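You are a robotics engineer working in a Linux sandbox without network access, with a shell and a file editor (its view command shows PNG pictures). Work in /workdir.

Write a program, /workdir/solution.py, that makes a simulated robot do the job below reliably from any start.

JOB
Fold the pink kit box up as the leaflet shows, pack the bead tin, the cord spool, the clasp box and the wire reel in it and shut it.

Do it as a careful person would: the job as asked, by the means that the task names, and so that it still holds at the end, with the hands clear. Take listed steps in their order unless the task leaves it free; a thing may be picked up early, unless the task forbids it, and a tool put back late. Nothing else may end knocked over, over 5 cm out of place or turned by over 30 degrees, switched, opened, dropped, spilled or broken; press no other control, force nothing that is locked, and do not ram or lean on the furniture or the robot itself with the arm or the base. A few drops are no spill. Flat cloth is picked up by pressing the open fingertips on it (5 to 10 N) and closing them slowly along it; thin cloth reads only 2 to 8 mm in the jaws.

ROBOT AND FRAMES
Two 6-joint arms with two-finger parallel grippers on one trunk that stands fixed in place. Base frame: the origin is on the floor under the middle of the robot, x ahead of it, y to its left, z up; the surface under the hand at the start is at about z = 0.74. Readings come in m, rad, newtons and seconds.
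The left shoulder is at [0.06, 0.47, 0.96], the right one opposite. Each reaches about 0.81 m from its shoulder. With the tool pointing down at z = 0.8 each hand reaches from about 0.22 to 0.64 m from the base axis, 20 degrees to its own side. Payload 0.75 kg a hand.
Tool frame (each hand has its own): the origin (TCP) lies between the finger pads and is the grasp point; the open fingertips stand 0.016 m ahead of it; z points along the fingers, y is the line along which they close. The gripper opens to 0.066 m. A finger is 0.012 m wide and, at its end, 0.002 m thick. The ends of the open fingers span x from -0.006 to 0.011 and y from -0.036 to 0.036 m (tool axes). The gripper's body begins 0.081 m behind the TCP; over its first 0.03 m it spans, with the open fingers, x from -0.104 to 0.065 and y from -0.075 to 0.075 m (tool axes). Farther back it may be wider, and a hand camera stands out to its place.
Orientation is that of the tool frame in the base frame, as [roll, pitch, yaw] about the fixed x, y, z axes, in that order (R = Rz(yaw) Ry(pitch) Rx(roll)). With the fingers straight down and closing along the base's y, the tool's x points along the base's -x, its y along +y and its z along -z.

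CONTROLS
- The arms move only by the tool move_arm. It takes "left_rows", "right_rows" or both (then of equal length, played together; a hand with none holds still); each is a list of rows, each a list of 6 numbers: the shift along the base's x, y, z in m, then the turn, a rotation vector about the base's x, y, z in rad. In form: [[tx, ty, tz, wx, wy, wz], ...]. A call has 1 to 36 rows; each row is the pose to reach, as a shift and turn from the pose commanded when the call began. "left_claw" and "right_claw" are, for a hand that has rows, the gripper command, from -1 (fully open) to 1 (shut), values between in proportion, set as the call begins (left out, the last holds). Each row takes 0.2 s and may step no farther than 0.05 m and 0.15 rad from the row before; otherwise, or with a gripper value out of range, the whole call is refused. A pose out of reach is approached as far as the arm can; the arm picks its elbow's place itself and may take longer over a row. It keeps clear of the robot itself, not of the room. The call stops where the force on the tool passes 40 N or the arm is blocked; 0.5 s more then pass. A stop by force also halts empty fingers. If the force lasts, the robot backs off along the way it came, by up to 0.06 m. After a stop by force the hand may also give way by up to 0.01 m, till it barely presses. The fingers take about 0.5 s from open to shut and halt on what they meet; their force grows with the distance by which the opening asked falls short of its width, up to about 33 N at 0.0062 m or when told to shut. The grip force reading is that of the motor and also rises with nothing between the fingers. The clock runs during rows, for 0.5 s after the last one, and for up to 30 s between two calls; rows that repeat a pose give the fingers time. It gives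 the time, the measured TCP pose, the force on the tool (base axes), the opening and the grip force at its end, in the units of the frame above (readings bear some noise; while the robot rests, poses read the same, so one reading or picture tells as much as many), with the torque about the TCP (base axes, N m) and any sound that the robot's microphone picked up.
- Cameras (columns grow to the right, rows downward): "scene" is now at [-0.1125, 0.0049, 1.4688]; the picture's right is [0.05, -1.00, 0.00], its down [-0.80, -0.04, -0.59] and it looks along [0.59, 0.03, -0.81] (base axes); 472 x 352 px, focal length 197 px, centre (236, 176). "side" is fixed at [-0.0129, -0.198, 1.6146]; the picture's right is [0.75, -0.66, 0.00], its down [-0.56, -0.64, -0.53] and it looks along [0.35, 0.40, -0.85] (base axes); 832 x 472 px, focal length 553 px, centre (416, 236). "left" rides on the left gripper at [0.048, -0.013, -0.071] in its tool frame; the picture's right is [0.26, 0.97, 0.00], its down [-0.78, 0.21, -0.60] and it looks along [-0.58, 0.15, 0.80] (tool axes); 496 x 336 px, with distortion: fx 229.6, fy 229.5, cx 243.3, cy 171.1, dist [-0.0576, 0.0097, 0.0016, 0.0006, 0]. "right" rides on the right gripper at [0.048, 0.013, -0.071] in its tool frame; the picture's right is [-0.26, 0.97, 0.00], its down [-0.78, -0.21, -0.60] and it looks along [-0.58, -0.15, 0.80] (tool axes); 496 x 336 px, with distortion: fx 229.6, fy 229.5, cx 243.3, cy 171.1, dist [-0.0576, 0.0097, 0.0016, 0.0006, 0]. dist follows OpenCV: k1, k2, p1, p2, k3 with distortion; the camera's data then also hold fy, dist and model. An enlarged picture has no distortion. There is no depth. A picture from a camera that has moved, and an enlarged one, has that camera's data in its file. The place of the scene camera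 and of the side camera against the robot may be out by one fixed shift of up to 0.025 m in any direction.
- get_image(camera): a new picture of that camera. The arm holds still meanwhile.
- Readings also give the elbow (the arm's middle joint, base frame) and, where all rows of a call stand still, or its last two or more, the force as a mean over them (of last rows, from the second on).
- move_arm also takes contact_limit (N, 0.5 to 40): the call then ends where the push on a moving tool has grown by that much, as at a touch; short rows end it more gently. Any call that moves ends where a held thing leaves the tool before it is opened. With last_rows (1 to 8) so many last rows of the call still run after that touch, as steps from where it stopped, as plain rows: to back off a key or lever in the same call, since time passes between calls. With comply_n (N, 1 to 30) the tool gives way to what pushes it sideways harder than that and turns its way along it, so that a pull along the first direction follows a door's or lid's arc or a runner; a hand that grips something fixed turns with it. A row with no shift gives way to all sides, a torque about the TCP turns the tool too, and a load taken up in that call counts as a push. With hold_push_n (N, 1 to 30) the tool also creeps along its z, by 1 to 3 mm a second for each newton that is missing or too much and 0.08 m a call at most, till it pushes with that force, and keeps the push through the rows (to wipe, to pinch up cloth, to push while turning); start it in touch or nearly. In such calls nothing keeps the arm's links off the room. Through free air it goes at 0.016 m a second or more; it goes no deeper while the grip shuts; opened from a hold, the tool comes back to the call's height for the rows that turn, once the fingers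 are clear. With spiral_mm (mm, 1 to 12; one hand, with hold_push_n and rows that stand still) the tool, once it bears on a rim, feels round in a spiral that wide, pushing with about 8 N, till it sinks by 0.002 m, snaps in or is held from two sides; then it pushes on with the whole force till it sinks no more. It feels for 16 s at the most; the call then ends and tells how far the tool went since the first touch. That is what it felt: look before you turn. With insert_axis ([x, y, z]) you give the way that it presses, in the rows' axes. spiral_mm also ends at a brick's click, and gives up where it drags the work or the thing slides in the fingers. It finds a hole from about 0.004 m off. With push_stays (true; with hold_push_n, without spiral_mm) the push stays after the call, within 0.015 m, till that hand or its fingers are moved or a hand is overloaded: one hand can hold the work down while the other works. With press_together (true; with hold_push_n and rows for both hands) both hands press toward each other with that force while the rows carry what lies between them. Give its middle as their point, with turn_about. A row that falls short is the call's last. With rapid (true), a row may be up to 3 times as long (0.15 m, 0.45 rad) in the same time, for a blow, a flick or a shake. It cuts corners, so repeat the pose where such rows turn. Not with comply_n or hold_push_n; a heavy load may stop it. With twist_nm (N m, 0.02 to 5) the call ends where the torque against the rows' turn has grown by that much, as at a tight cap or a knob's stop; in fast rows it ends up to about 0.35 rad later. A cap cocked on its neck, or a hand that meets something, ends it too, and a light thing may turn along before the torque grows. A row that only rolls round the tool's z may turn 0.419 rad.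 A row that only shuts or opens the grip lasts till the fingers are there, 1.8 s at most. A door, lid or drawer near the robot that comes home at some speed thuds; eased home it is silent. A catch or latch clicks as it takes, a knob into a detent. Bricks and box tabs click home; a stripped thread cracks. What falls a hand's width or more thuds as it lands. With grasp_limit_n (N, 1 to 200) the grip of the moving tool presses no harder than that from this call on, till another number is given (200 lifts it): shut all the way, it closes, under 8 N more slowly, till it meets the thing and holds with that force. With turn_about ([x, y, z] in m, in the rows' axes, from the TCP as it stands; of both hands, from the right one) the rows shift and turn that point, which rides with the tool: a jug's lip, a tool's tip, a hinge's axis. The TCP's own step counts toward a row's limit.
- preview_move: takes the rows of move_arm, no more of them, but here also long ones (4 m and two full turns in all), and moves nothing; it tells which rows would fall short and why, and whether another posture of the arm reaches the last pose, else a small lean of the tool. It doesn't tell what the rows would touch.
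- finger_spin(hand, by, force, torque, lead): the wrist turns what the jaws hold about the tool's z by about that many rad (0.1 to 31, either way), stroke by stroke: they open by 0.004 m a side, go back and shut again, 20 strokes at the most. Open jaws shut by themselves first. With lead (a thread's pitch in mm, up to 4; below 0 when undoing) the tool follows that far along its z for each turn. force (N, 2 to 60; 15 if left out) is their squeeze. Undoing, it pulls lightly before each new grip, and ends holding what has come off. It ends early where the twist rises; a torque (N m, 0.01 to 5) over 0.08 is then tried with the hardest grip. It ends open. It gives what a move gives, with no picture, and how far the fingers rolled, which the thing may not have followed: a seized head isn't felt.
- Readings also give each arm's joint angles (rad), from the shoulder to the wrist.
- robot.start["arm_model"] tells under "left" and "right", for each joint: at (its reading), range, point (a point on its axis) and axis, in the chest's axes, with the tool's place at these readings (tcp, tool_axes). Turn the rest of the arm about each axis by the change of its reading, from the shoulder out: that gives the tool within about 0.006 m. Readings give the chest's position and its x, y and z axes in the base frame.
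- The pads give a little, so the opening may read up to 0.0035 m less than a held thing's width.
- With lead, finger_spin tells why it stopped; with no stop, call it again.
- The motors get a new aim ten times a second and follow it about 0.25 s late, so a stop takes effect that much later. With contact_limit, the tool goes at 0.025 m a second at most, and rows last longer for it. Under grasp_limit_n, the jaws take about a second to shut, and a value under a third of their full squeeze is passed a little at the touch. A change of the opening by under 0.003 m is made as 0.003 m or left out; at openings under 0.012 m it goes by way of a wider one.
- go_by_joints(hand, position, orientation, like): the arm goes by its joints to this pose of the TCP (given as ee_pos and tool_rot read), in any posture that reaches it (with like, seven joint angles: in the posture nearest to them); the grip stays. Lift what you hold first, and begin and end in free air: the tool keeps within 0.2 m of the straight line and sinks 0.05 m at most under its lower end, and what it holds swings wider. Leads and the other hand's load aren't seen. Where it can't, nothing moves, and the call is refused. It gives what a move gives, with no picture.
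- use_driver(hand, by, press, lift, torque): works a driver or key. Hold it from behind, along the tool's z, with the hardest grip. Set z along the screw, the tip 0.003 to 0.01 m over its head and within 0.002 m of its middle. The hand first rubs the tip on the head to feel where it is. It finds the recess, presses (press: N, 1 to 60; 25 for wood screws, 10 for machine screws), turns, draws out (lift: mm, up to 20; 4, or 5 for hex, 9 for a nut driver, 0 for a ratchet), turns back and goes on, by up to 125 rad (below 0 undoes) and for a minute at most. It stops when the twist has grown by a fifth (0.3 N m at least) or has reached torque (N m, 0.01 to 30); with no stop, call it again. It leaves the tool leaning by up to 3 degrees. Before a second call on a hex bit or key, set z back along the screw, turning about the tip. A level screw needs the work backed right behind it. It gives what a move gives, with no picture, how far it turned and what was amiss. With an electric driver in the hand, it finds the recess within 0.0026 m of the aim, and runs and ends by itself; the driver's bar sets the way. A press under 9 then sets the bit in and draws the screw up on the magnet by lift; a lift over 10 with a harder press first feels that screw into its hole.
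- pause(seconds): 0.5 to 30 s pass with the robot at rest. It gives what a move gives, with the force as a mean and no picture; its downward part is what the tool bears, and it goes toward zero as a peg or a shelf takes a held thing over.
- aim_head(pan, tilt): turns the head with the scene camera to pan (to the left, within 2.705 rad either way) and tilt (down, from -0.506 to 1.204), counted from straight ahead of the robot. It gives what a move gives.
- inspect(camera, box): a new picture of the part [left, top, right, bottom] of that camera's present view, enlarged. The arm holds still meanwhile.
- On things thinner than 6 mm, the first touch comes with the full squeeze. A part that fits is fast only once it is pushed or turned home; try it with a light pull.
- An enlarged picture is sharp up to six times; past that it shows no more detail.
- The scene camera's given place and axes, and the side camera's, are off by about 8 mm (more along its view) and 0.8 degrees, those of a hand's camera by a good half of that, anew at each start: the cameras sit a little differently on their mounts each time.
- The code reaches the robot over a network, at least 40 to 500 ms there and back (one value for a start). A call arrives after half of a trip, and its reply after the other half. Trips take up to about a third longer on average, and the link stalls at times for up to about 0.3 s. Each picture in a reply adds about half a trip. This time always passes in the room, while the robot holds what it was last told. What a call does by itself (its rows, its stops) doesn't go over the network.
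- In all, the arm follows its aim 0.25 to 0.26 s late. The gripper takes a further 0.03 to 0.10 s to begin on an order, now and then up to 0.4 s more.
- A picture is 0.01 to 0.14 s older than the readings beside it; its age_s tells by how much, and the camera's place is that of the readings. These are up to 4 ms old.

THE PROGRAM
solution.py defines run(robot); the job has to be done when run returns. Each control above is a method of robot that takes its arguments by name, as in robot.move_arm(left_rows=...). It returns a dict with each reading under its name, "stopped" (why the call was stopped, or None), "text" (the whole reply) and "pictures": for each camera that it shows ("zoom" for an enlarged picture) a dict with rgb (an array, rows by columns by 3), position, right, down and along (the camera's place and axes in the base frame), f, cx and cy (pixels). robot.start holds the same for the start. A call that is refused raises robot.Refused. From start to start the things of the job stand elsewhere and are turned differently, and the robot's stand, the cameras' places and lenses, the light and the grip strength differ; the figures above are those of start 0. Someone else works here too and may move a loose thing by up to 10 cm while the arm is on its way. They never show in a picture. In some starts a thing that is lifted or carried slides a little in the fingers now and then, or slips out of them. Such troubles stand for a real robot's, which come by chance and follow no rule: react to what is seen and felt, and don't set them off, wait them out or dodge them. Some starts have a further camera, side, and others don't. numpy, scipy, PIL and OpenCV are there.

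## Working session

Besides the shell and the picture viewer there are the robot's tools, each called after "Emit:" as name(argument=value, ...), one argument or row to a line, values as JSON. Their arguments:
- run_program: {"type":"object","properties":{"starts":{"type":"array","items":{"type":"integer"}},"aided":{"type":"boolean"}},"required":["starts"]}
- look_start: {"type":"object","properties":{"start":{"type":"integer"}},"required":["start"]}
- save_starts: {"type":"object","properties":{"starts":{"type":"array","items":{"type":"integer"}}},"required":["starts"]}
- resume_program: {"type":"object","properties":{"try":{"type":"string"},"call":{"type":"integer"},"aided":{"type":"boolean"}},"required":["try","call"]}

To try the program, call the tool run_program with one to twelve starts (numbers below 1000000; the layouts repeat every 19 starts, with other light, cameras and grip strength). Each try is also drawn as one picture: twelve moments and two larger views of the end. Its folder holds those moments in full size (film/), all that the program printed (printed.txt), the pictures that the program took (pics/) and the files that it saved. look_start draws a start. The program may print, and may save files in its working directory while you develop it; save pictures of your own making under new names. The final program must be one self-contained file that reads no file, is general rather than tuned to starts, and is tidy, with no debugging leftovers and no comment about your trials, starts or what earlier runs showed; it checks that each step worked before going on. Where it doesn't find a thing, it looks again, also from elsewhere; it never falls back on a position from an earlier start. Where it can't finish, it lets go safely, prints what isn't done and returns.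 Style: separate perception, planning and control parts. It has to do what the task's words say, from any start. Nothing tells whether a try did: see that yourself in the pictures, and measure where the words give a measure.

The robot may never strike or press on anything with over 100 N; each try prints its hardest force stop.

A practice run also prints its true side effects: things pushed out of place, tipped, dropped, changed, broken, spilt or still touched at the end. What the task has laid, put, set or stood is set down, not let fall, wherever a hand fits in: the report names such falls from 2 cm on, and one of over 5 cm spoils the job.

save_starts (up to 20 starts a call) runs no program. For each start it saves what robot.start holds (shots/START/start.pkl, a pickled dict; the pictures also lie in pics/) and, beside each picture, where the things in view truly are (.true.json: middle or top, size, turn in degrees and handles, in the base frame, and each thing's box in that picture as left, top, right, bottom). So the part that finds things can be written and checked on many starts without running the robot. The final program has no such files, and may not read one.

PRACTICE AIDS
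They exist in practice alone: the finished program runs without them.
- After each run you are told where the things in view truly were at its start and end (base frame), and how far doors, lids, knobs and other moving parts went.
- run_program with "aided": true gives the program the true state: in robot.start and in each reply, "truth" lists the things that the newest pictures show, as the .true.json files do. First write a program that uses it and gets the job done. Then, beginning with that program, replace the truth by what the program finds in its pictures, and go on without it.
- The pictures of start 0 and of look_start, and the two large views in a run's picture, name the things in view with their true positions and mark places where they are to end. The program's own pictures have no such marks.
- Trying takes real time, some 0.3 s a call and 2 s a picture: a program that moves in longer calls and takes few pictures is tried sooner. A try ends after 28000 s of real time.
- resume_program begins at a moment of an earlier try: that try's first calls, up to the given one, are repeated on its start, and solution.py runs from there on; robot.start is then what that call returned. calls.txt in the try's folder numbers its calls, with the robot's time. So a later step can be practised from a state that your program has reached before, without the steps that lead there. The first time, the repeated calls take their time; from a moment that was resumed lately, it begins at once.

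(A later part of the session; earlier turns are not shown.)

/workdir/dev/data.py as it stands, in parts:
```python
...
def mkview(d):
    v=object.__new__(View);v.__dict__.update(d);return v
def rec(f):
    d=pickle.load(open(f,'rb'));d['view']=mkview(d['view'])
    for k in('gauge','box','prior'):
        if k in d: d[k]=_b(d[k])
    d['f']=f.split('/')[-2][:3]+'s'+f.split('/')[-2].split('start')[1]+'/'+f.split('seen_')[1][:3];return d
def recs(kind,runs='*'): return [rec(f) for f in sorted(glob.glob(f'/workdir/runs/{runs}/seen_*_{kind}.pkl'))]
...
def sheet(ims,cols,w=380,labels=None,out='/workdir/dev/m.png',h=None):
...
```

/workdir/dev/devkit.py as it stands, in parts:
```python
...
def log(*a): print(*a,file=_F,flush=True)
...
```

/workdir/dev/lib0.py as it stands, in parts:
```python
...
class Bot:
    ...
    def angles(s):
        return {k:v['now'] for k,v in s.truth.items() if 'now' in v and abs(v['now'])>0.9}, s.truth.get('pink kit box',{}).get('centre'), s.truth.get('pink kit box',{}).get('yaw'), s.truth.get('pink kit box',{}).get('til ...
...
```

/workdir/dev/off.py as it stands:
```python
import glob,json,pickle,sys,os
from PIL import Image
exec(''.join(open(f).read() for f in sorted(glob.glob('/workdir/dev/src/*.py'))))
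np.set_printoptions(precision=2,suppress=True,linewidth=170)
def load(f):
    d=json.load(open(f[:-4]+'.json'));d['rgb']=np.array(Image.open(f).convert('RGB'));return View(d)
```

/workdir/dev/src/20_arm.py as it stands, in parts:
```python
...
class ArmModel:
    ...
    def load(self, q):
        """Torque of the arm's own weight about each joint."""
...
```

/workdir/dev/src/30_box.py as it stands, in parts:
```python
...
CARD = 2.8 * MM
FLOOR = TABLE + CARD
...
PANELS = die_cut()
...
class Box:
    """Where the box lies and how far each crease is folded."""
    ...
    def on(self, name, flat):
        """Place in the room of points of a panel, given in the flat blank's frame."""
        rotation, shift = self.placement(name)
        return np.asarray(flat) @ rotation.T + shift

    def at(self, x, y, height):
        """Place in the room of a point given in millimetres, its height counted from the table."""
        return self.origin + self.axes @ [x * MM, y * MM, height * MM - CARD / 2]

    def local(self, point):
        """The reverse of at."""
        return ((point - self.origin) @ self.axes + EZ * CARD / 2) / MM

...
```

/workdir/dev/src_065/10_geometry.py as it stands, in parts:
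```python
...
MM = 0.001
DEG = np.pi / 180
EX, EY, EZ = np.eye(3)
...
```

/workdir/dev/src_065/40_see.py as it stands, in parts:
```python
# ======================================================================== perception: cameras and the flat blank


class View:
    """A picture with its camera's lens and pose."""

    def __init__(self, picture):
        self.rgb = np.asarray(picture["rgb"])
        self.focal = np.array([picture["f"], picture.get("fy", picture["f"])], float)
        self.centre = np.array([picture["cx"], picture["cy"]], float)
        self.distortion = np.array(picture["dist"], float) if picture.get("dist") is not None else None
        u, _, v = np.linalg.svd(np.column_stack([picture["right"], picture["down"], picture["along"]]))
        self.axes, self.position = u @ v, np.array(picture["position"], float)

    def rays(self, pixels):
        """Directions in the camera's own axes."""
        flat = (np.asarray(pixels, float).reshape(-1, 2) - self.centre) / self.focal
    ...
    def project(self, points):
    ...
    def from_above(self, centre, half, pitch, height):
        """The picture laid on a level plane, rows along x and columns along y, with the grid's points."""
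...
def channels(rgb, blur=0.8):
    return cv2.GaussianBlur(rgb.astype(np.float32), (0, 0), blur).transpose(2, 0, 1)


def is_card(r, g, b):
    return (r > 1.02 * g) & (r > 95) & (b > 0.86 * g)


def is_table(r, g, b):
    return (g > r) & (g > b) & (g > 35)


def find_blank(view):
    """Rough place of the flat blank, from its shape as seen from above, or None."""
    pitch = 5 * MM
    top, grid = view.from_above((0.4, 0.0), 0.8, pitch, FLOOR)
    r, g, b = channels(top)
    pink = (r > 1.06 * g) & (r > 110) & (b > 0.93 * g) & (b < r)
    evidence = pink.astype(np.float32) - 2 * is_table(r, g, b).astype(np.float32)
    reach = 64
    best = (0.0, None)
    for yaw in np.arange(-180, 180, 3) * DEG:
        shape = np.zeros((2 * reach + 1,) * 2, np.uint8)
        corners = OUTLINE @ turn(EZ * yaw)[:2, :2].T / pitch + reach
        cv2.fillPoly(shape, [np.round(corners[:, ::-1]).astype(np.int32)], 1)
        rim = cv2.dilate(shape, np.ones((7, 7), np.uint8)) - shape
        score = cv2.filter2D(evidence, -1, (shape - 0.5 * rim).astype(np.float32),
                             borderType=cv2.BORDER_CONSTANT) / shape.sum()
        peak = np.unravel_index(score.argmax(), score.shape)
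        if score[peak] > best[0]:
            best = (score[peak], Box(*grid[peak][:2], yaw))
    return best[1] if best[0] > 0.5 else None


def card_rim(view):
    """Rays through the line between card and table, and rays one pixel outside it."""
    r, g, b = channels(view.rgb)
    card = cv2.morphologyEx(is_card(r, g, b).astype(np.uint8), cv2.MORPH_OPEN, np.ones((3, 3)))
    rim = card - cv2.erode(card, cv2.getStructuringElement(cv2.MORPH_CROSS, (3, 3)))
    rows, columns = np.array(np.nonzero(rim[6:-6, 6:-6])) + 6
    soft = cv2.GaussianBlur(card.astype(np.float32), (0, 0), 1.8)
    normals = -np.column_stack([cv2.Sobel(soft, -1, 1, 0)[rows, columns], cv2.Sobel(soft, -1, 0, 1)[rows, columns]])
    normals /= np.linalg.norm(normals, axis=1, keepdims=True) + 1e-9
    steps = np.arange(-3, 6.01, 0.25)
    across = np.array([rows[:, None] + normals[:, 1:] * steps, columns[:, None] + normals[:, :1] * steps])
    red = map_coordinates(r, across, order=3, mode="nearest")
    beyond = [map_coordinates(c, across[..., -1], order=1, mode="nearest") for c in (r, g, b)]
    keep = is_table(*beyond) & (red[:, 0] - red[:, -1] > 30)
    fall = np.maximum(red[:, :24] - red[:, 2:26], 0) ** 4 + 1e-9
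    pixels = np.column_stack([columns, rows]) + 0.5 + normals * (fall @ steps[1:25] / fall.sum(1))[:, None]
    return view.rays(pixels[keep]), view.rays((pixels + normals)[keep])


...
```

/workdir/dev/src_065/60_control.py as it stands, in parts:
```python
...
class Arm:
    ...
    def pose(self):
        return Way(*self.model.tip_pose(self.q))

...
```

View /workdir/dev/m.png

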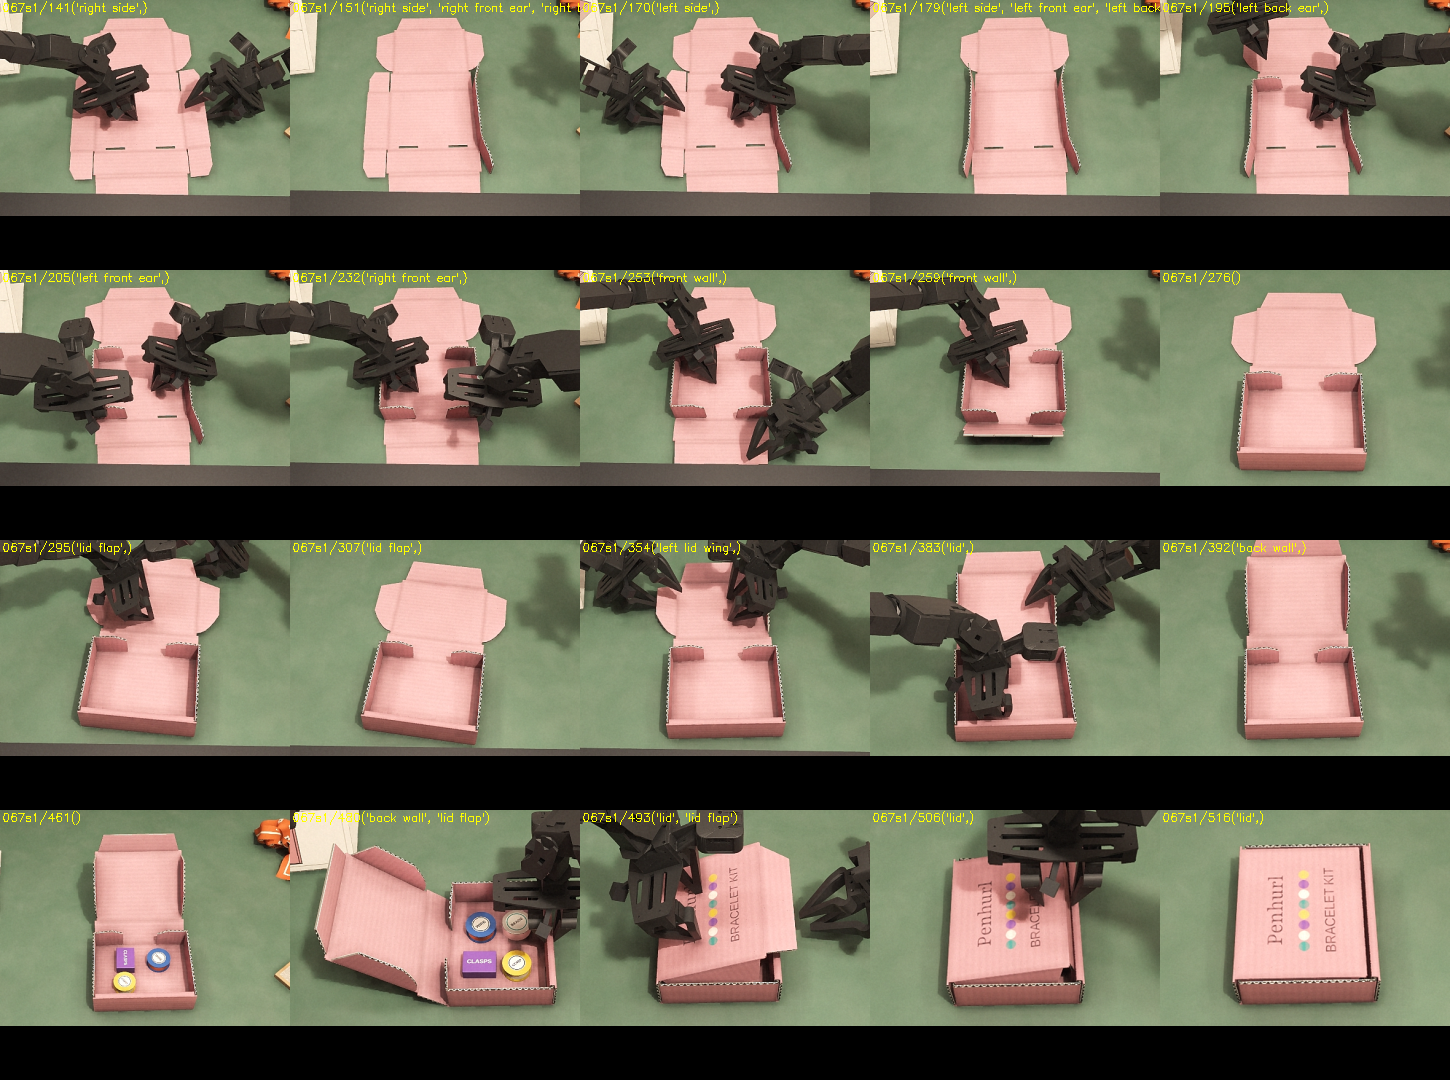

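Emit:
save_starts(
  starts=[100,101,102,103,104,105,106,107,108,109,110,111,112,113,114,115,116,117,118,119],
)

```text
shots/100: start.pkl, pics/000_scene.true.json, pics/000_right.true.json, pics/000_left.true.json, pics/000_side.true.json
shots/101: start.pkl, pics/000_scene.true.json, pics/000_right.true.json, pics/000_left.true.json, pics/000_side.true.json
shots/102: start.pkl, pics/000_scene.true.json, pics/000_right.true.json, pics/000_left.true.json, pics/000_side.true.json
shots/103: start.pkl, pics/000_scene.true.json, pics/000_right.true.json, pics/000_left.true.json, pics/000_side.true.json
shots/104: start.pkl, pics/000_scene.true.json, pics/000_right.true.json, pics/000_left.true.json, pics/000_side.true.json
shots/105: start.pkl, pics/000_scene.true.json, pics/000_right.true.json, pics/000_left.true.json, pics/000_side.true.json
shots/106: start.pkl, pics/000_scene.true.json, pics/000_right.true.json, pics/000_left.true.json, pics/000_side.true.json
shots/107: start.pkl, pics/000_scene.true.json, pics/000_right.true.json, pics/000_left.true.json, pics/000_side.true.json
shots/108: start.pkl, pics/000_scene.true.json, pics/000_right.true.json, pics/000_left.true.json, pics/000_side.true.json
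shots/109: start.pkl, pics/000_scene.true.json, pics/000_right.true.json, pics/000_left.true.json, pics/000_side.true.json
shots/110: start.pkl, pics/000_scene.true.json, pics/000_right.true.json, pics/000_left.true.json, pics/000_side.true.json
shots/111: start.pkl, pics/000_scene.true.json, pics/000_right.true.json, pics/000_left.true.json, pics/000_side.true.json
shots/112: start.pkl, pics/000_scene.true.json, pics/000_right.true.json, pics/000_left.true.json, pics/000_side.true.json
shots/113: start.pkl, pics/000_scene.true.json, pics/000_right.true.json, pics/000_left.true.json, pics/000_side.true.json
shots/114: start.pkl, pics/000_scene.true.json, pics/000_right.true.json, pics/000_left.true.json, pics/000_side.true.json
shots/115: start.pkl, pics/000_scene.true.json, pics/000_right.true.json, pics/000_left.true.json, pics/000_side.true.json
shots/116: start.pkl, pics/000_scene.true.json, pics/000_right.true.json, pics/000_left.true.json, pics/000_side.true.json
shots/117: start.pkl, pics/000_scene.true.json, pics/000_right.true.json, pics/000_left.true.json, pics/000_side.true.json
shots/118: start.pkl, pics/000_scene.true.json, pics/000_right.true.json, pics/000_left.true.json, pics/000_side.true.json
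shots/119: start.pkl, pics/000_scene.true.json, pics/000_right.true.json, pics/000_left.true.json, pics/000_side.true.json
```

Emit:
save_starts(
  starts=[120,121,122,123,124,125,126,127,128,129,130,131,132,133,134,135,136,137,138,139],
)

```text
shots/120: start.pkl, pics/000_scene.true.json, pics/000_right.true.json, pics/000_left.true.json, pics/000_side.true.json
shots/121: start.pkl, pics/000_scene.true.json, pics/000_right.true.json, pics/000_left.true.json, pics/000_side.true.json
shots/122: start.pkl, pics/000_scene.true.json, pics/000_right.true.json, pics/000_left.true.json, pics/000_side.true.json
shots/123: start.pkl, pics/000_scene.true.json, pics/000_right.true.json, pics/000_left.true.json, pics/000_side.true.json
shots/124: start.pkl, pics/000_scene.true.json, pics/000_right.true.json, pics/000_left.true.json, pics/000_side.true.json
shots/125: start.pkl, pics/000_scene.true.json, pics/000_right.true.json, pics/000_left.true.json, pics/000_side.true.json
shots/126: start.pkl, pics/000_scene.true.json, pics/000_right.true.json, pics/000_left.true.json, pics/000_side.true.json
shots/127: start.pkl, pics/000_scene.true.json, pics/000_right.true.json, pics/000_left.true.json, pics/000_side.true.json
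shots/128: start.pkl, pics/000_scene.true.json, pics/000_right.true.json, pics/000_left.true.json, pics/000_side.true.json
shots/129: start.pkl, pics/000_scene.true.json, pics/000_right.true.json, pics/000_left.true.json, pics/000_side.true.json
shots/130: start.pkl, pics/000_scene.true.json, pics/000_right.true.json, pics/000_left.true.json, pics/000_side.true.json
shots/131: start.pkl, pics/000_scene.true.json, pics/000_right.true.json, pics/000_left.true.json, pics/000_side.true.json
shots/132: start.pkl, pics/000_scene.true.json, pics/000_right.true.json, pics/000_left.true.json, pics/000_side.true.json
shots/133: start.pkl, pics/000_scene.true.json, pics/000_right.true.json, pics/000_left.true.json, pics/000_side.true.json
shots/134: start.pkl, pics/000_scene.true.json, pics/000_right.true.json, pics/000_left.true.json, pics/000_side.true.json
shots/135: start.pkl, pics/000_scene.true.json, pics/000_right.true.json, pics/000_left.true.json, pics/000_side.true.json
shots/136: start.pkl, pics/000_scene.true.json, pics/000_right.true.json, pics/000_left.true.json, pics/000_side.true.json
shots/137: start.pkl, pics/000_scene.true.json, pics/000_right.true.json, pics/000_left.true.json, pics/000_side.true.json
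shots/138: start.pkl, pics/000_scene.true.json, pics/000_right.true.json, pics/000_left.true.json, pics/000_side.true.json
shots/139: start.pkl, pics/000_scene.true.json, pics/000_right.true.json, pics/000_left.true.json, pics/000_side.true.json
```

```bash
cd /workdir; cat >> dev/data.py <<'E'
STARTS=list(range(19))+list(range(100,140))
def truth(s):
    d={}
    for f in glob.glob(f'/workdir/shots/{s}/pics/*.true.json'):
        T=json.load(open(f));T=T if isinstance(T,list) else T.get('things',T)
        d|={t['name']:t for t in T}
    return d
def shot(s,c='scene'): return load(f'/workdir/shots/{s}/pics/000_{c}.png')
E
python3 - <<'E'
exec(open('/workdir/dev/data.py').read())
ims=[]
for s in STARTS:
    v=shot(s);top,_=v.from_above((0.42,0.0),0.42,0.005,FLOOR);ims.append(top[::-1,::-1][20:-30])
sheet(ims,8,180,STARTS)
for s in (5,100,119,138):
    d=truth(s);print(s,[(k[:10],d[k]['centre'][:2],d[k]['yaw']) for k in d if k in('pink kit box','goods board') or 'leaf' in k or 'scarf' in k])
E
```

```text
5 [('pink kit b', [0.332, 0.147], -67.0), ('goods boar', [0.385, -0.082], 15.0)]
100 [('pink kit b', [0.332, 0.147], -67.0), ('goods boar', [0.385, -0.082], 15.0)]
119 [('pink kit b', [0.332, 0.147], -67.0), ('goods boar', [0.385, -0.082], 15.0)]
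138 [('pink kit b', [0.332, 0.147], -67.0)]
```

View /workdir/dev/m.png

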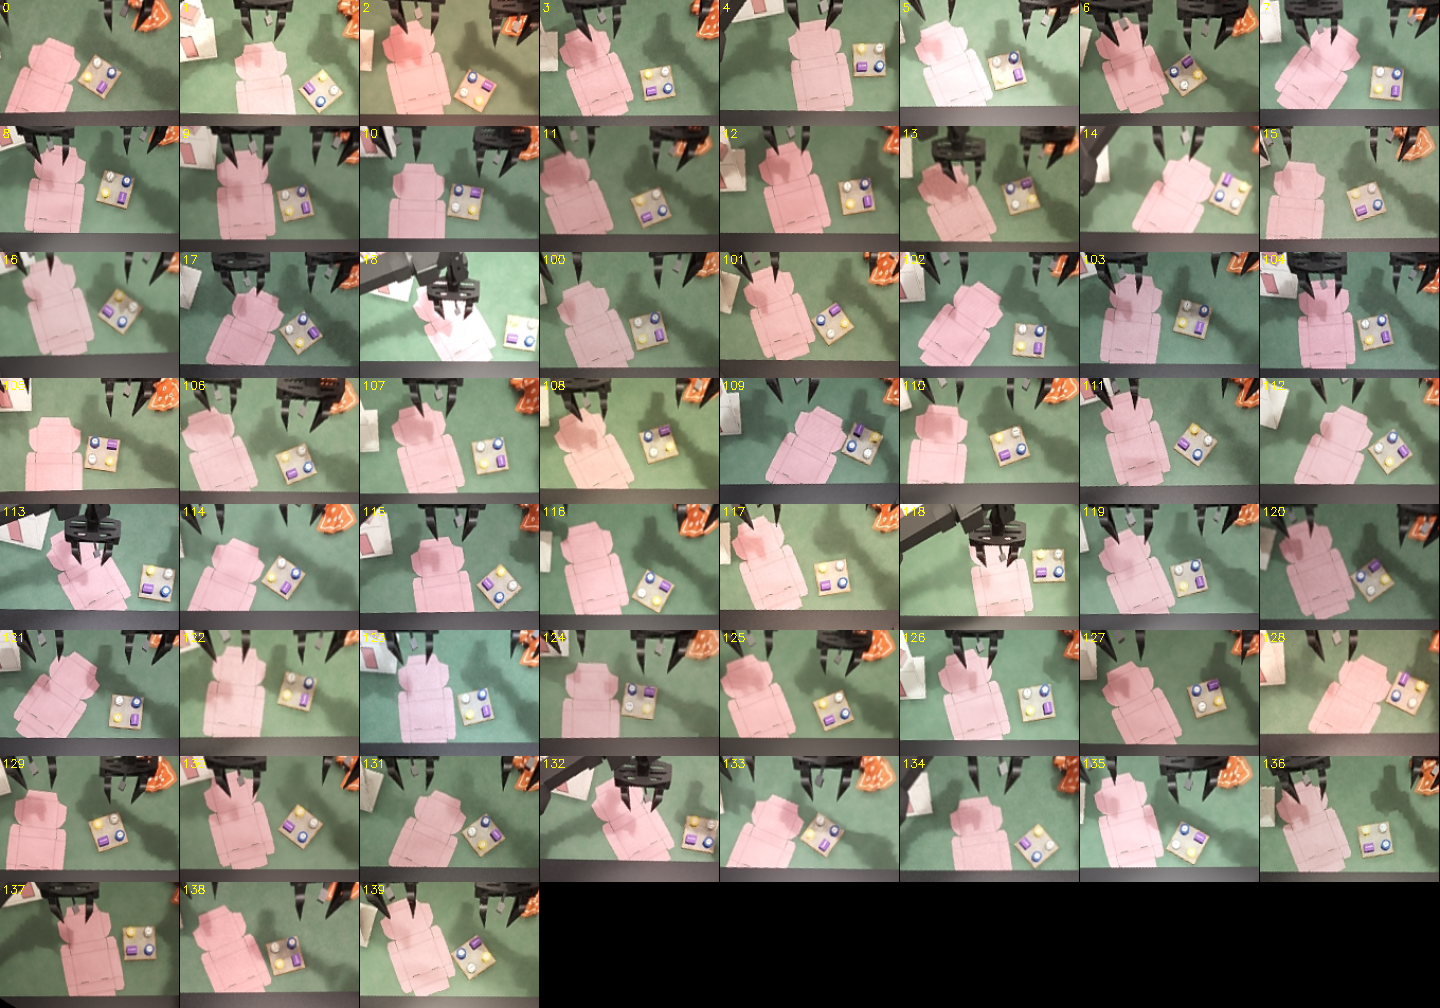

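```bash
cd /workdir; python3 - <<'E'
exec(open('/workdir/dev/data.py').read())
def tablecol(rgb):
    r,g,b=channels(rgb,1.5);m=np.log(g+8)-(np.log(r+8)+np.log(b+8))/2
    k=(m>0.09)&(g>50)
    return np.median(np.stack([r,g,b],-1)[k],axis=0),k.mean(),np.median(m[k])
for cam in('scene','left','right'):
    rows=[]
    for s in STARTS:
        v=shot(s,cam);t,share,m=tablecol(v.rgb);T=truth(s)['pink kit box'];b=Box(*T['centre'][:2],(T['yaw']+90)*DEG)
        P=np.array([b.at(x,y,3) for x in range(-30,200,15) for y in range(-50,51,20)]);u=v.project(P).astype(int)
        ok=(u>0).all(1)&(u<v.rgb.shape[1::-1]).all(1);c=v.rgb[u[ok,1],u[ok,0]].astype(float)
        c=c[c[:,0]>1.2*t[0]];c=np.median(c,0) if len(c)>5 else np.full(3,np.nan)
        rows.append([s,share,m,*t,t[0]/t[1],t[2]/t[1],*c,*(c/t)])
    R=np.array(rows);print(cam,'share m table(rgb) r/g b/g card(rgb) card/table')
    for q in(0,5,50,95,100): print(q,np.nanpercentile(R[:,1:],q,axis=0))
    print('saturated',R[R[:,9]>240,0])
E
```

```text
scene share m table(rgb) r/g b/g card(rgb) card/table
0 [  0.09   0.12  86.17 104.02  81.1    0.78   0.69 194.   152.   154.5    1.52   1.27   1.54]
5 [  0.1    0.14  94.04 112.29  84.31   0.81   0.75 210.7  166.3  156.     1.71   1.32   1.59]
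50 [  0.14   0.17 119.56 137.43 107.15   0.87   0.8  243.5  195.   195.5    2.02   1.44   1.81]
95 [  0.19   0.18 148.73 167.16 137.02   0.94   0.86 255.   227.9  227.1    2.32   1.54   1.94]
100 [  0.2    0.2  168.24 193.04 159.54   1.03   0.9  255.   253.   254.     2.41   1.61   1.99]
saturated [ 5. 18.]
left share m table(rgb) r/g b/g card(rgb) card/table
0 [  0.28   0.12  77.38  95.12  74.06   0.78   0.74 174.   137.5  138.     1.61   1.27   1.57]
5 [  0.3    0.15  90.78 108.05  84.09   0.8    0.76 201.85 155.6  154.7    1.77   1.3    1.59]
50 [  0.34   0.17 114.63 135.68 109.68   0.85   0.81 237.5  192.   192.     2.03   1.39   1.73]
95 [  0.38   0.19 144.34 166.66 136.32   0.9    0.86 255.   219.7  223.1    2.27   1.49   1.87]
100 [  0.39   0.21 158.03 188.23 161.93   1.01   0.87 255.   248.   254.     2.34   1.52   1.93]
saturated [132.]
right share m table(rgb) r/g b/g card(rgb) card/table
0 [  0.31   0.13  94.19 109.91  87.01   0.8    0.75 202.   156.   153.     1.59   1.17   1.41]
5 [  0.35   0.14 101.15 116.05  91.06   0.83   0.76 212.3  163.38 163.3    1.61   1.27   1.58]
50 [  0.41   0.16 123.33 144.55 116.94   0.87   0.8  237.   199.5  199.5    1.92   1.4    1.72]
95 [  0.47   0.18 151.87 173.34 143.57   0.91   0.87 255.   240.15 241.1    2.26   1.51   1.91]
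100 [  0.5    0.19 180.79 200.76 166.68   0.93   0.91 255.   255.   255.     2.51   1.67   2.09]
saturated [100. 133. 139.]
```

```bash
cd /workdir; python3 - <<'E'
exec(open('/workdir/dev/data.py').read())
def tablecol(rgb):
    r,g,b=channels(rgb,1.5);m=np.log(g+8)-(np.log(r+8)+np.log(b+8))/2
    k=(m>0.09)&(g>50);c=np.stack([r,g,b],-1)
    card=(m<-0.03)&(r>150)
    return np.median(c[k],axis=0).round(),np.percentile(c[card],80,axis=0).round() if card.any() else 0
for cam in('left','right','scene','zoom'):
    F=sorted(glob.glob(f'/workdir/runs/067_start13/pics/*_{cam}.png'))
    print(cam,*[f.split('/')[-1][:3]+'%s%s'%tablecol(np.array(Image.open(f).convert('RGB'))) for f in F[::max(1,len(F)//7)]])
F=sorted(glob.glob('/workdir/runs/067_start11/pics/*_left.png'))[1:]+sorted(glob.glob('/workdir/runs/067_start11/pics/*_right.png'))[1:]
sheet([np.array(Image.open(f).convert('RGB')) for f in F],5,290)
E
```

```text
left 000[111. 132. 105.][224. 186. 187.] 015[130. 153. 123.][235. 195. 196.] 020[142. 166. 136.][253. 215. 216.] 096[133. 154. 124.][249. 211. 212.] 101[117. 137. 109.][241. 201. 201.] 106[127. 144. 116.][253. 216. 217.] 110[138. 159. 128.][252. 209. 209.]
right 000[129. 147. 116.][250. 212. 212.] 034[118. 137. 108.][231. 188. 187.] 039[130. 149. 119.][241. 198. 197.] 120[125. 145. 115.][242. 198. 196.] 124[135. 152. 120.][254. 217. 216.] 129[129. 146. 116.][254. 215. 214.] 133[134. 153. 121.][254. 212. 210.] 447[123. 140. 110.][232. 163. 125.] 485[ 96. 106.  79.][190. 146. 206.]
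scene 000[114. 120.  83.][230. 182. 173.] 008[115. 124.  91.][234. 189. 180.] 046[116. 124.  90.][234. 190. 180.] 051[116. 124.  90.][234. 190. 180.] 076[115. 124.  90.][235. 191. 181.] 115[115. 124.  90.][235. 191. 182.] 141[115. 124.  90.][235. 191. 181.] 461[116. 124.  90.][226. 177. 169.] 499[115. 124.  90.][224. 174. 167.] 572[116. 126.  92.][233. 186. 176.]
zoom 006[110. 124.  93.][222. 171. 162.] 093[112. 126.  95.][221. 171. 161.] 213[101. 115.  85.][220. 168. 158.] 300[100. 114.  84.][214. 159. 149.] 410[105. 118.  88.][218. 165. 156.] 471[104. 118.  87.][213. 158. 149.] 520[113. 125.  95.][205. 148. 144.] 573[102. 113.  78.]0
```

View /workdir/dev/m.png

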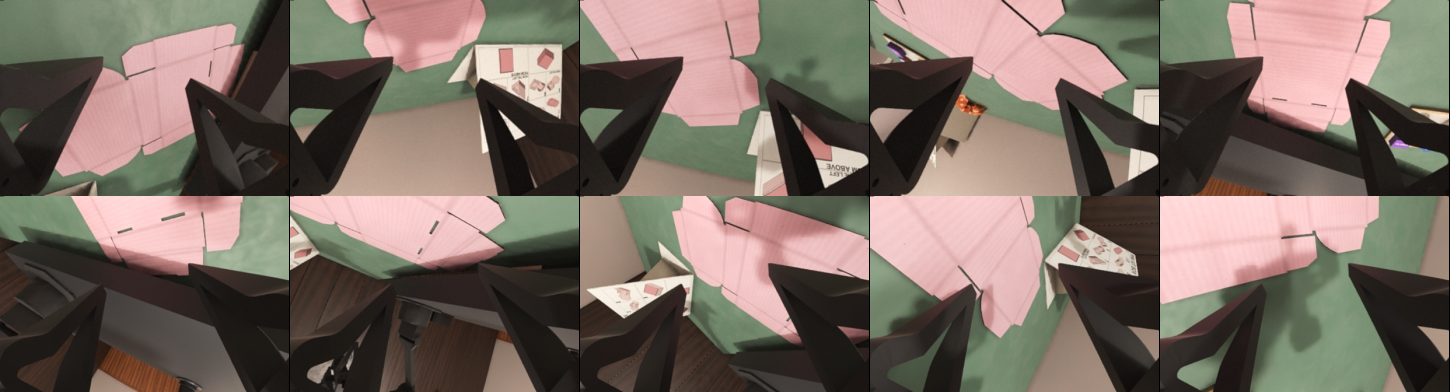

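```bash
cd /workdir
python3 - <<'E'
exec(open('/workdir/dev/data.py').read())
def balance(rgb):
    r,g,b=c=channels(rgb,1.5);m=np.log(g+8)-(np.log(r+8)+np.log(b+8))/2
    return np.array([118,138,110])/np.median(c[:,(m>0.09)&(g>50)],axis=1)
ims=[]
for run,i in(('067_start1',9),('067_start8',9),('067_start13',27)):
    r=recs('box',run)[i];G=balance(load(f'/workdir/runs/{run}/pics/000_scene.png').rgb)
    rgb=r['view'].rgb*G;R,g,b=channels(rgb,0.7);m=np.log(g+8)-(np.log(R+8)+np.log(b+8))/2;red=(R-g)/(R+g+16)
    sl=(slice(90,330),slice(110,370)) if i==9 else (slice(40,340),slice(40,440))
    ims+=[np.clip(rgb,0,255)[sl],np.clip(128+m*700,0,255)[sl],np.clip(128+red*700,0,255)[sl]]
sheet(ims,3,400,h=330)
E
```

```text
(no output)
```

View /workdir/dev/m.png

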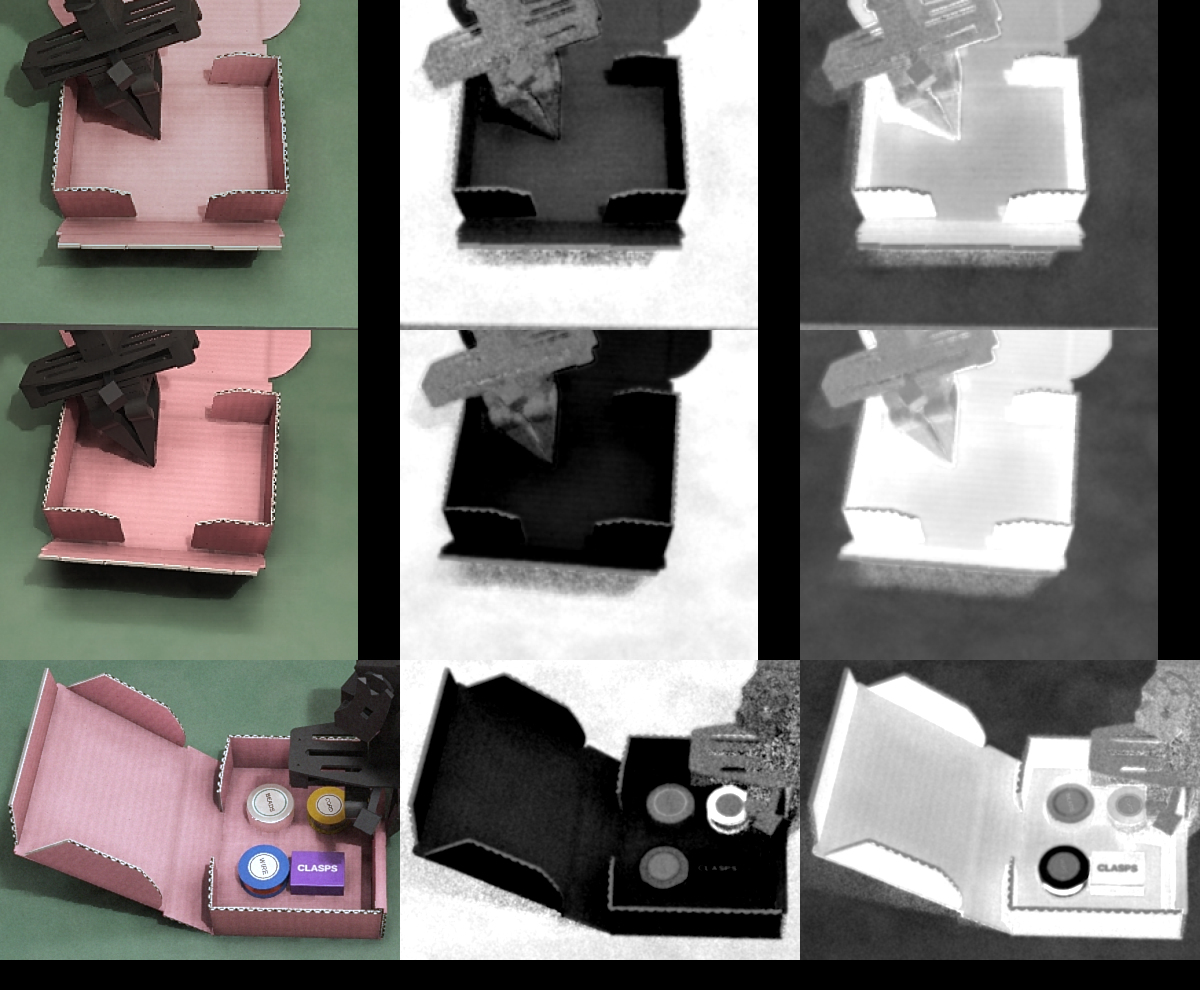

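```bash
cd /workdir/dev; cp -r src src_067; python3 - <<'E'
def sub(f,a,b):
    s=open(f).read();assert s.count(a)==1,(f,a,s.count(a));open(f,'w').write(s.replace(a,b))
f='src/40_see.py'
sub(f,'''    """A picture with its camera's lens and pose."""

    def __init__(self, picture):
        self.rgb = np.asarray(picture["rgb"])
''','''    """A picture, in balanced colours, with its camera's lens and pose."""

    def __init__(self, picture, gains):
        self.rgb = np.asarray(picture["rgb"], np.float32) * gains
''')
sub(f,'''def is_card(r, g, b):
    return (r > 1.02 * g) & (r > 95) & (b > 0.86 * g)


def is_table(r, g, b):
    return (g > r) & (g > b) & (g > 35)
''','''def greenness(r, g, b):
    """About 0.17 on the table, 0 on grey things and below that on card, whatever the light's colour."""
    return np.log(g + 8) - np.log((r + 8) * (b + 8)) / 2


def colour_gains(picture):
    """Factors that give the table its usual colour in a camera's pictures."""
    colours = channels(np.asarray(picture["rgb"]), 1.5)
    table = (greenness(*colours) > 0.09) & (colours[1] > 50)
    return np.float32(TABLE_COLOUR / np.median(colours[:, table], axis=1) if table.mean() > 0.01 else 1)


def ramp(values, none, full):
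    return np.clip((values - none) / (full - none), 0, 1)


def card_evidence(r, g, b):
    """1 where a colour may be card, -1 where it is table, and 0 where it is dark like the robot."""
    green = greenness(r, g, b)
    table = ramp(green, 0.04, 0.1)
    return np.maximum(ramp(green, -0.03, -0.08) * ramp(r, 50, 80), ramp(r, 140, 165)) * (1 - table) - table
''')
sub(f,'''# ======================================================================== perception: cameras and the flat blank

''','''# ======================================================================== perception: cameras and the flat blank

TABLE_COLOUR = np.array([118, 138, 110])

''')
sub(f,'''    top, grid = view.from_above((0.4, 0.0), 0.8, pitch, FLOOR)
    r, g, b = channels(top)
    pink = (r > 1.06 * g) & (r > 110) & (b > 0.93 * g) & (b < r)
    evidence = pink.astype(np.float32) - 2 * is_table(r, g, b).astype(np.float32)
    reach = 64
''','''    top, grid = view.from_above((0.4, 0.0), 0.8, pitch, FLOOR)
    evidence = card_evidence(*channels(top))
    in_reach = (np.abs(grid[..., :2] - [0.37, 0]) < [0.22, 0.45]).all(-1)
    reach = 64
''')
sub(f,'''        score = cv2.filter2D(evidence, -1, (shape - 0.5 * rim).astype(np.float32),
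                             borderType=cv2.BORDER_CONSTANT) / shape.sum()
''','''        score = in_reach * cv2.filter2D(evidence, -1, np.float32(shape / shape.sum() - rim / rim.sum()))
''')
sub(f,"if best[0] > 0.5 else None","if best[0] > 0.9 else None")
sub(f,"is_card(r, g, b).astype(np.uint8)","np.uint8(card_evidence(r, g, b) > 0.3)")
sub(f,"is_table(*beyond) &","(card_evidence(*beyond) < -0.5) &")
s=open(f).read()
open(f,'w').write(s.rstrip()+'\n\n\n')
open('src/45_see_box.py','w').write('''# ======================================================================== perception: the folded box, board and goods

SLABS = {name: np.vstack([panel.corners + EZ * CARD / 2, panel.corners - EZ * CARD / 2])
         for name, panel in PANELS.items()}


def silhouette(view, solids):
    """How much of each pixel is covered by convex solids, given by their corners."""
    rows, columns = view.rgb.shape[:2]
    mask = np.zeros((2 * rows, 2 * columns), np.uint8)
    for corners in solids:
        pixels = np.clip(2 * view.project(corners) - 0.5, -1e5, 1e5)
        cv2.fillConvexPoly(mask, cv2.convexHull(np.int32(np.round(16 * pixels))), 255, cv2.LINE_AA, 4)
    return cv2.resize(cv2.erode(mask, None), (columns, rows), interpolation=cv2.INTER_AREA) / np.float32(255)


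def box_silhouette(view, box):
    return silhouette(view, [box.on(name, slab) for name, slab in SLABS.items()])


def climb(score, x, steps):
    """Pattern search for the highest score near x."""
    best = score(x)
    for step in steps:
        for _ in range(12):
            start = x
            for move in [*np.eye(len(x)) * step, *np.eye(len(x)) * -step, None]:
                trial = x + (x - start if move is None else move)
                value = score(trial)
                if value > best:
                    x, best = trial, value
            if x is start:
                break
    return x


def fit_box(view, guess, creases):
    """The box's place and the angles of some creases, from its outline against the table, and the share that misfits.

    What the outline does not show stays as it was guessed.
    """
    evidence = card_evidence(*channels(view.rgb, 0.7))
    pixel_area = (np.linalg.norm(guess.origin - view.position) / view.focal[0] / MM) ** 2
    units = np.r_[MM, MM, 0.4 * DEG, [0.4 * DEG if name in ("back wall", "lid") else DEG for name in creases]]
    start = np.r_[guess.x, guess.y, guess.yaw, [guess.angles[name] for name in creases]]

    def box_of(x):
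        values = start + x * units
        return Box(*values[:3], guess.angles | dict(zip(creases, values[3:])))

    def score(x):
        return pixel_area * np.vdot(box_silhouette(view, box_of(x)), evidence) - 25 * np.log1p(np.abs(x) / 4).sum()
    x = climb(score, np.zeros(len(start)), (16, 4))
    for k in range(3, len(x)):
        x = max((np.r_[x[:k], (angle - start[k]) / units[k], x[k + 1:]]
                 for angle in [start[k] + x[k] * units[k], *np.arange(0, 120, 4) * DEG]), key=score)
    box = box_of(climb(score, x, (8, 3, 1, 0.4)))
    mask = box_silhouette(view, box)
    fringe = cv2.dilate(mask, np.ones((int(16 / np.sqrt(pixel_area)) | 1,) * 2)) - mask
    wrong = np.vdot(mask, np.maximum(-evidence, 0)) + np.vdot(fringe, np.maximum(evidence, 0))
    return box, wrong / (np.vdot(fringe, np.abs(evidence)) + 1)


''')
sub('off.py',"return View(d)","""
    g=os.path.dirname(f)+'/000_'+f[:-4].split('_')[-1].replace('zoom','scene')+'.png'
    return View(d,gains(g))
def gains(g): return colour_gains({'rgb':np.array(Image.open(g).convert('RGB'))})""")
sub('data.py',"d['view']=mkview(d['view'])","d['view']=v=mkview(d['view'])\n    if v.rgb.dtype==np.uint8: v.rgb=v.rgb.astype(np.float32)*gains(os.path.dirname(f)+'/pics/000_%s.png'%('right' if d['kind']=='below' else 'scene'))")
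E
cat > t_box.py <<'E'
exec(open('/workdir/dev/data.py').read())
import time
ab=lambda k:''.join(w[0] for w in k.split())
for r in recs('box',sys.argv[1]):
    T=r['box'];cr=[c for c in r['creases'] if not('ear' in c and len(r['creases'])==1)]
    g=Box(T.x+0.006,T.y-0.005,T.yaw+0.03,T.angles|{c:T.angles[c]-8*DEG for c in cr})
    t=time.time();b,bad=fit_box(r['view'],g,cr)
    print(r['f'],T.local(b.origin)[:2].round(1),round((b.yaw-T.yaw)/DEG,1),*[f"{ab(c)} {b.angles[c]/DEG:.0f}/{T.angles[c]/DEG:.0f}{'' if c in r['truth'] else '?'}" for c in cr],'bad %.2f %.1fs'%(bad,time.time()-t))
E
python3 t_box.py 067_start1
```

```text
067s1/141 [ 1.  -0.4] -0.0 rs 14/12 bad 0.08 0.1s
067s1/151 [ 1.  -0.4] -0.1 rs 87/87 rfe -15/-16 rbe -16/-16 bad 0.07 0.2s
067s1/170 [1.  0.4] -0.0 ls 13/14 bad 0.07 0.1s
067s1/179 [ 0.6 -0. ] 0.3 ls 85/85 lfe -9/-10 lbe 35/-10 bad 0.06 0.2s
067s1/195 [ 0.6 -0. ] 0.1 bad 0.05 0.0s
067s1/205 [ 0.6 -0. ] 0.1 bad 0.05 0.0s
067s1/223 [ 0.4 -0. ] -0.0 bad 0.05 0.1s
067s1/232 [ 0.4 -0.4] -0.0 bad 0.04 0.0s
067s1/253 [ 1.  -0.4] 0.3 fw 8/9 bad 0.05 0.1s
067s1/259 [0.4 0. ] -0.0 fw 49/49 bad 0.04 0.1s
067s1/276 [0.4 0.4] 0.1 bad 0.03 0.0s
067s1/295 [1.3 0.6] -0.0 lf 21/13 bad 0.07 0.1s
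067s1/307 [-0.3 -0.5] 0.1 lf 15/13? bad 0.04 0.1s
067s1/326 [0.6 0. ] 0.1 rlw 18/16 bad 0.04 0.1s
067s1/335 [0.4 0. ] 0.1 rlw 90/90 bad 0.03 0.1s
067s1/354 [ 0.  -0.4] 0.3 llw 15/17 bad 0.03 0.1s
067s1/364 [ 0.4 -0.6] 0.1 llw 88/87 bad 0.03 0.1s
067s1/383 [-0.  -0.4] -0.3 l 15/3 bad 0.05 0.1s
067s1/392 [ 0.6 -0.6] 0.1 bw 40/-0? bad 0.03 0.1s
067s1/404 [ 1.  -0.6] -0.0 bad 0.40 0.0s
067s1/406 [ 0.6 -0.4] 0.1 bad 0.10 0.0s
067s1/423 [ 0.4 -0.6] 0.1 bad 0.04 0.0s
067s1/425 [ 0.4 -0.4] 0.0 bad 0.08 0.1s
067s1/442 [ 0.4 -0.6] 0.1 bad 0.04 0.1s
067s1/444 [ 0.4 -0.6] -0.0 bad 0.21 0.0s
067s1/461 [ 0.4 -0.6] 0.1 bad 0.18 0.1s
067s1/463 [ 0.4 -0.6] -0.0 bad 0.24 0.0s
067s1/480 [-0.6 -0.2] 0.2 bw 42/42 lf 40/42 bad 0.29 0.1s
067s1/493 [0. 0.] -0.1 l 67/67 lf 42/42 bad 0.11 0.2s
067s1/506 [ 0.6 -0.6] 0.1 l 79/81 bad 0.11 0.1s
067s1/516 [0. 0.] 0.1 l 90/93? bad 0.08 0.1s
067s1/528 [-0.4 -0. ] 0.1 l 90/93 bad 0.08 0.1s
```

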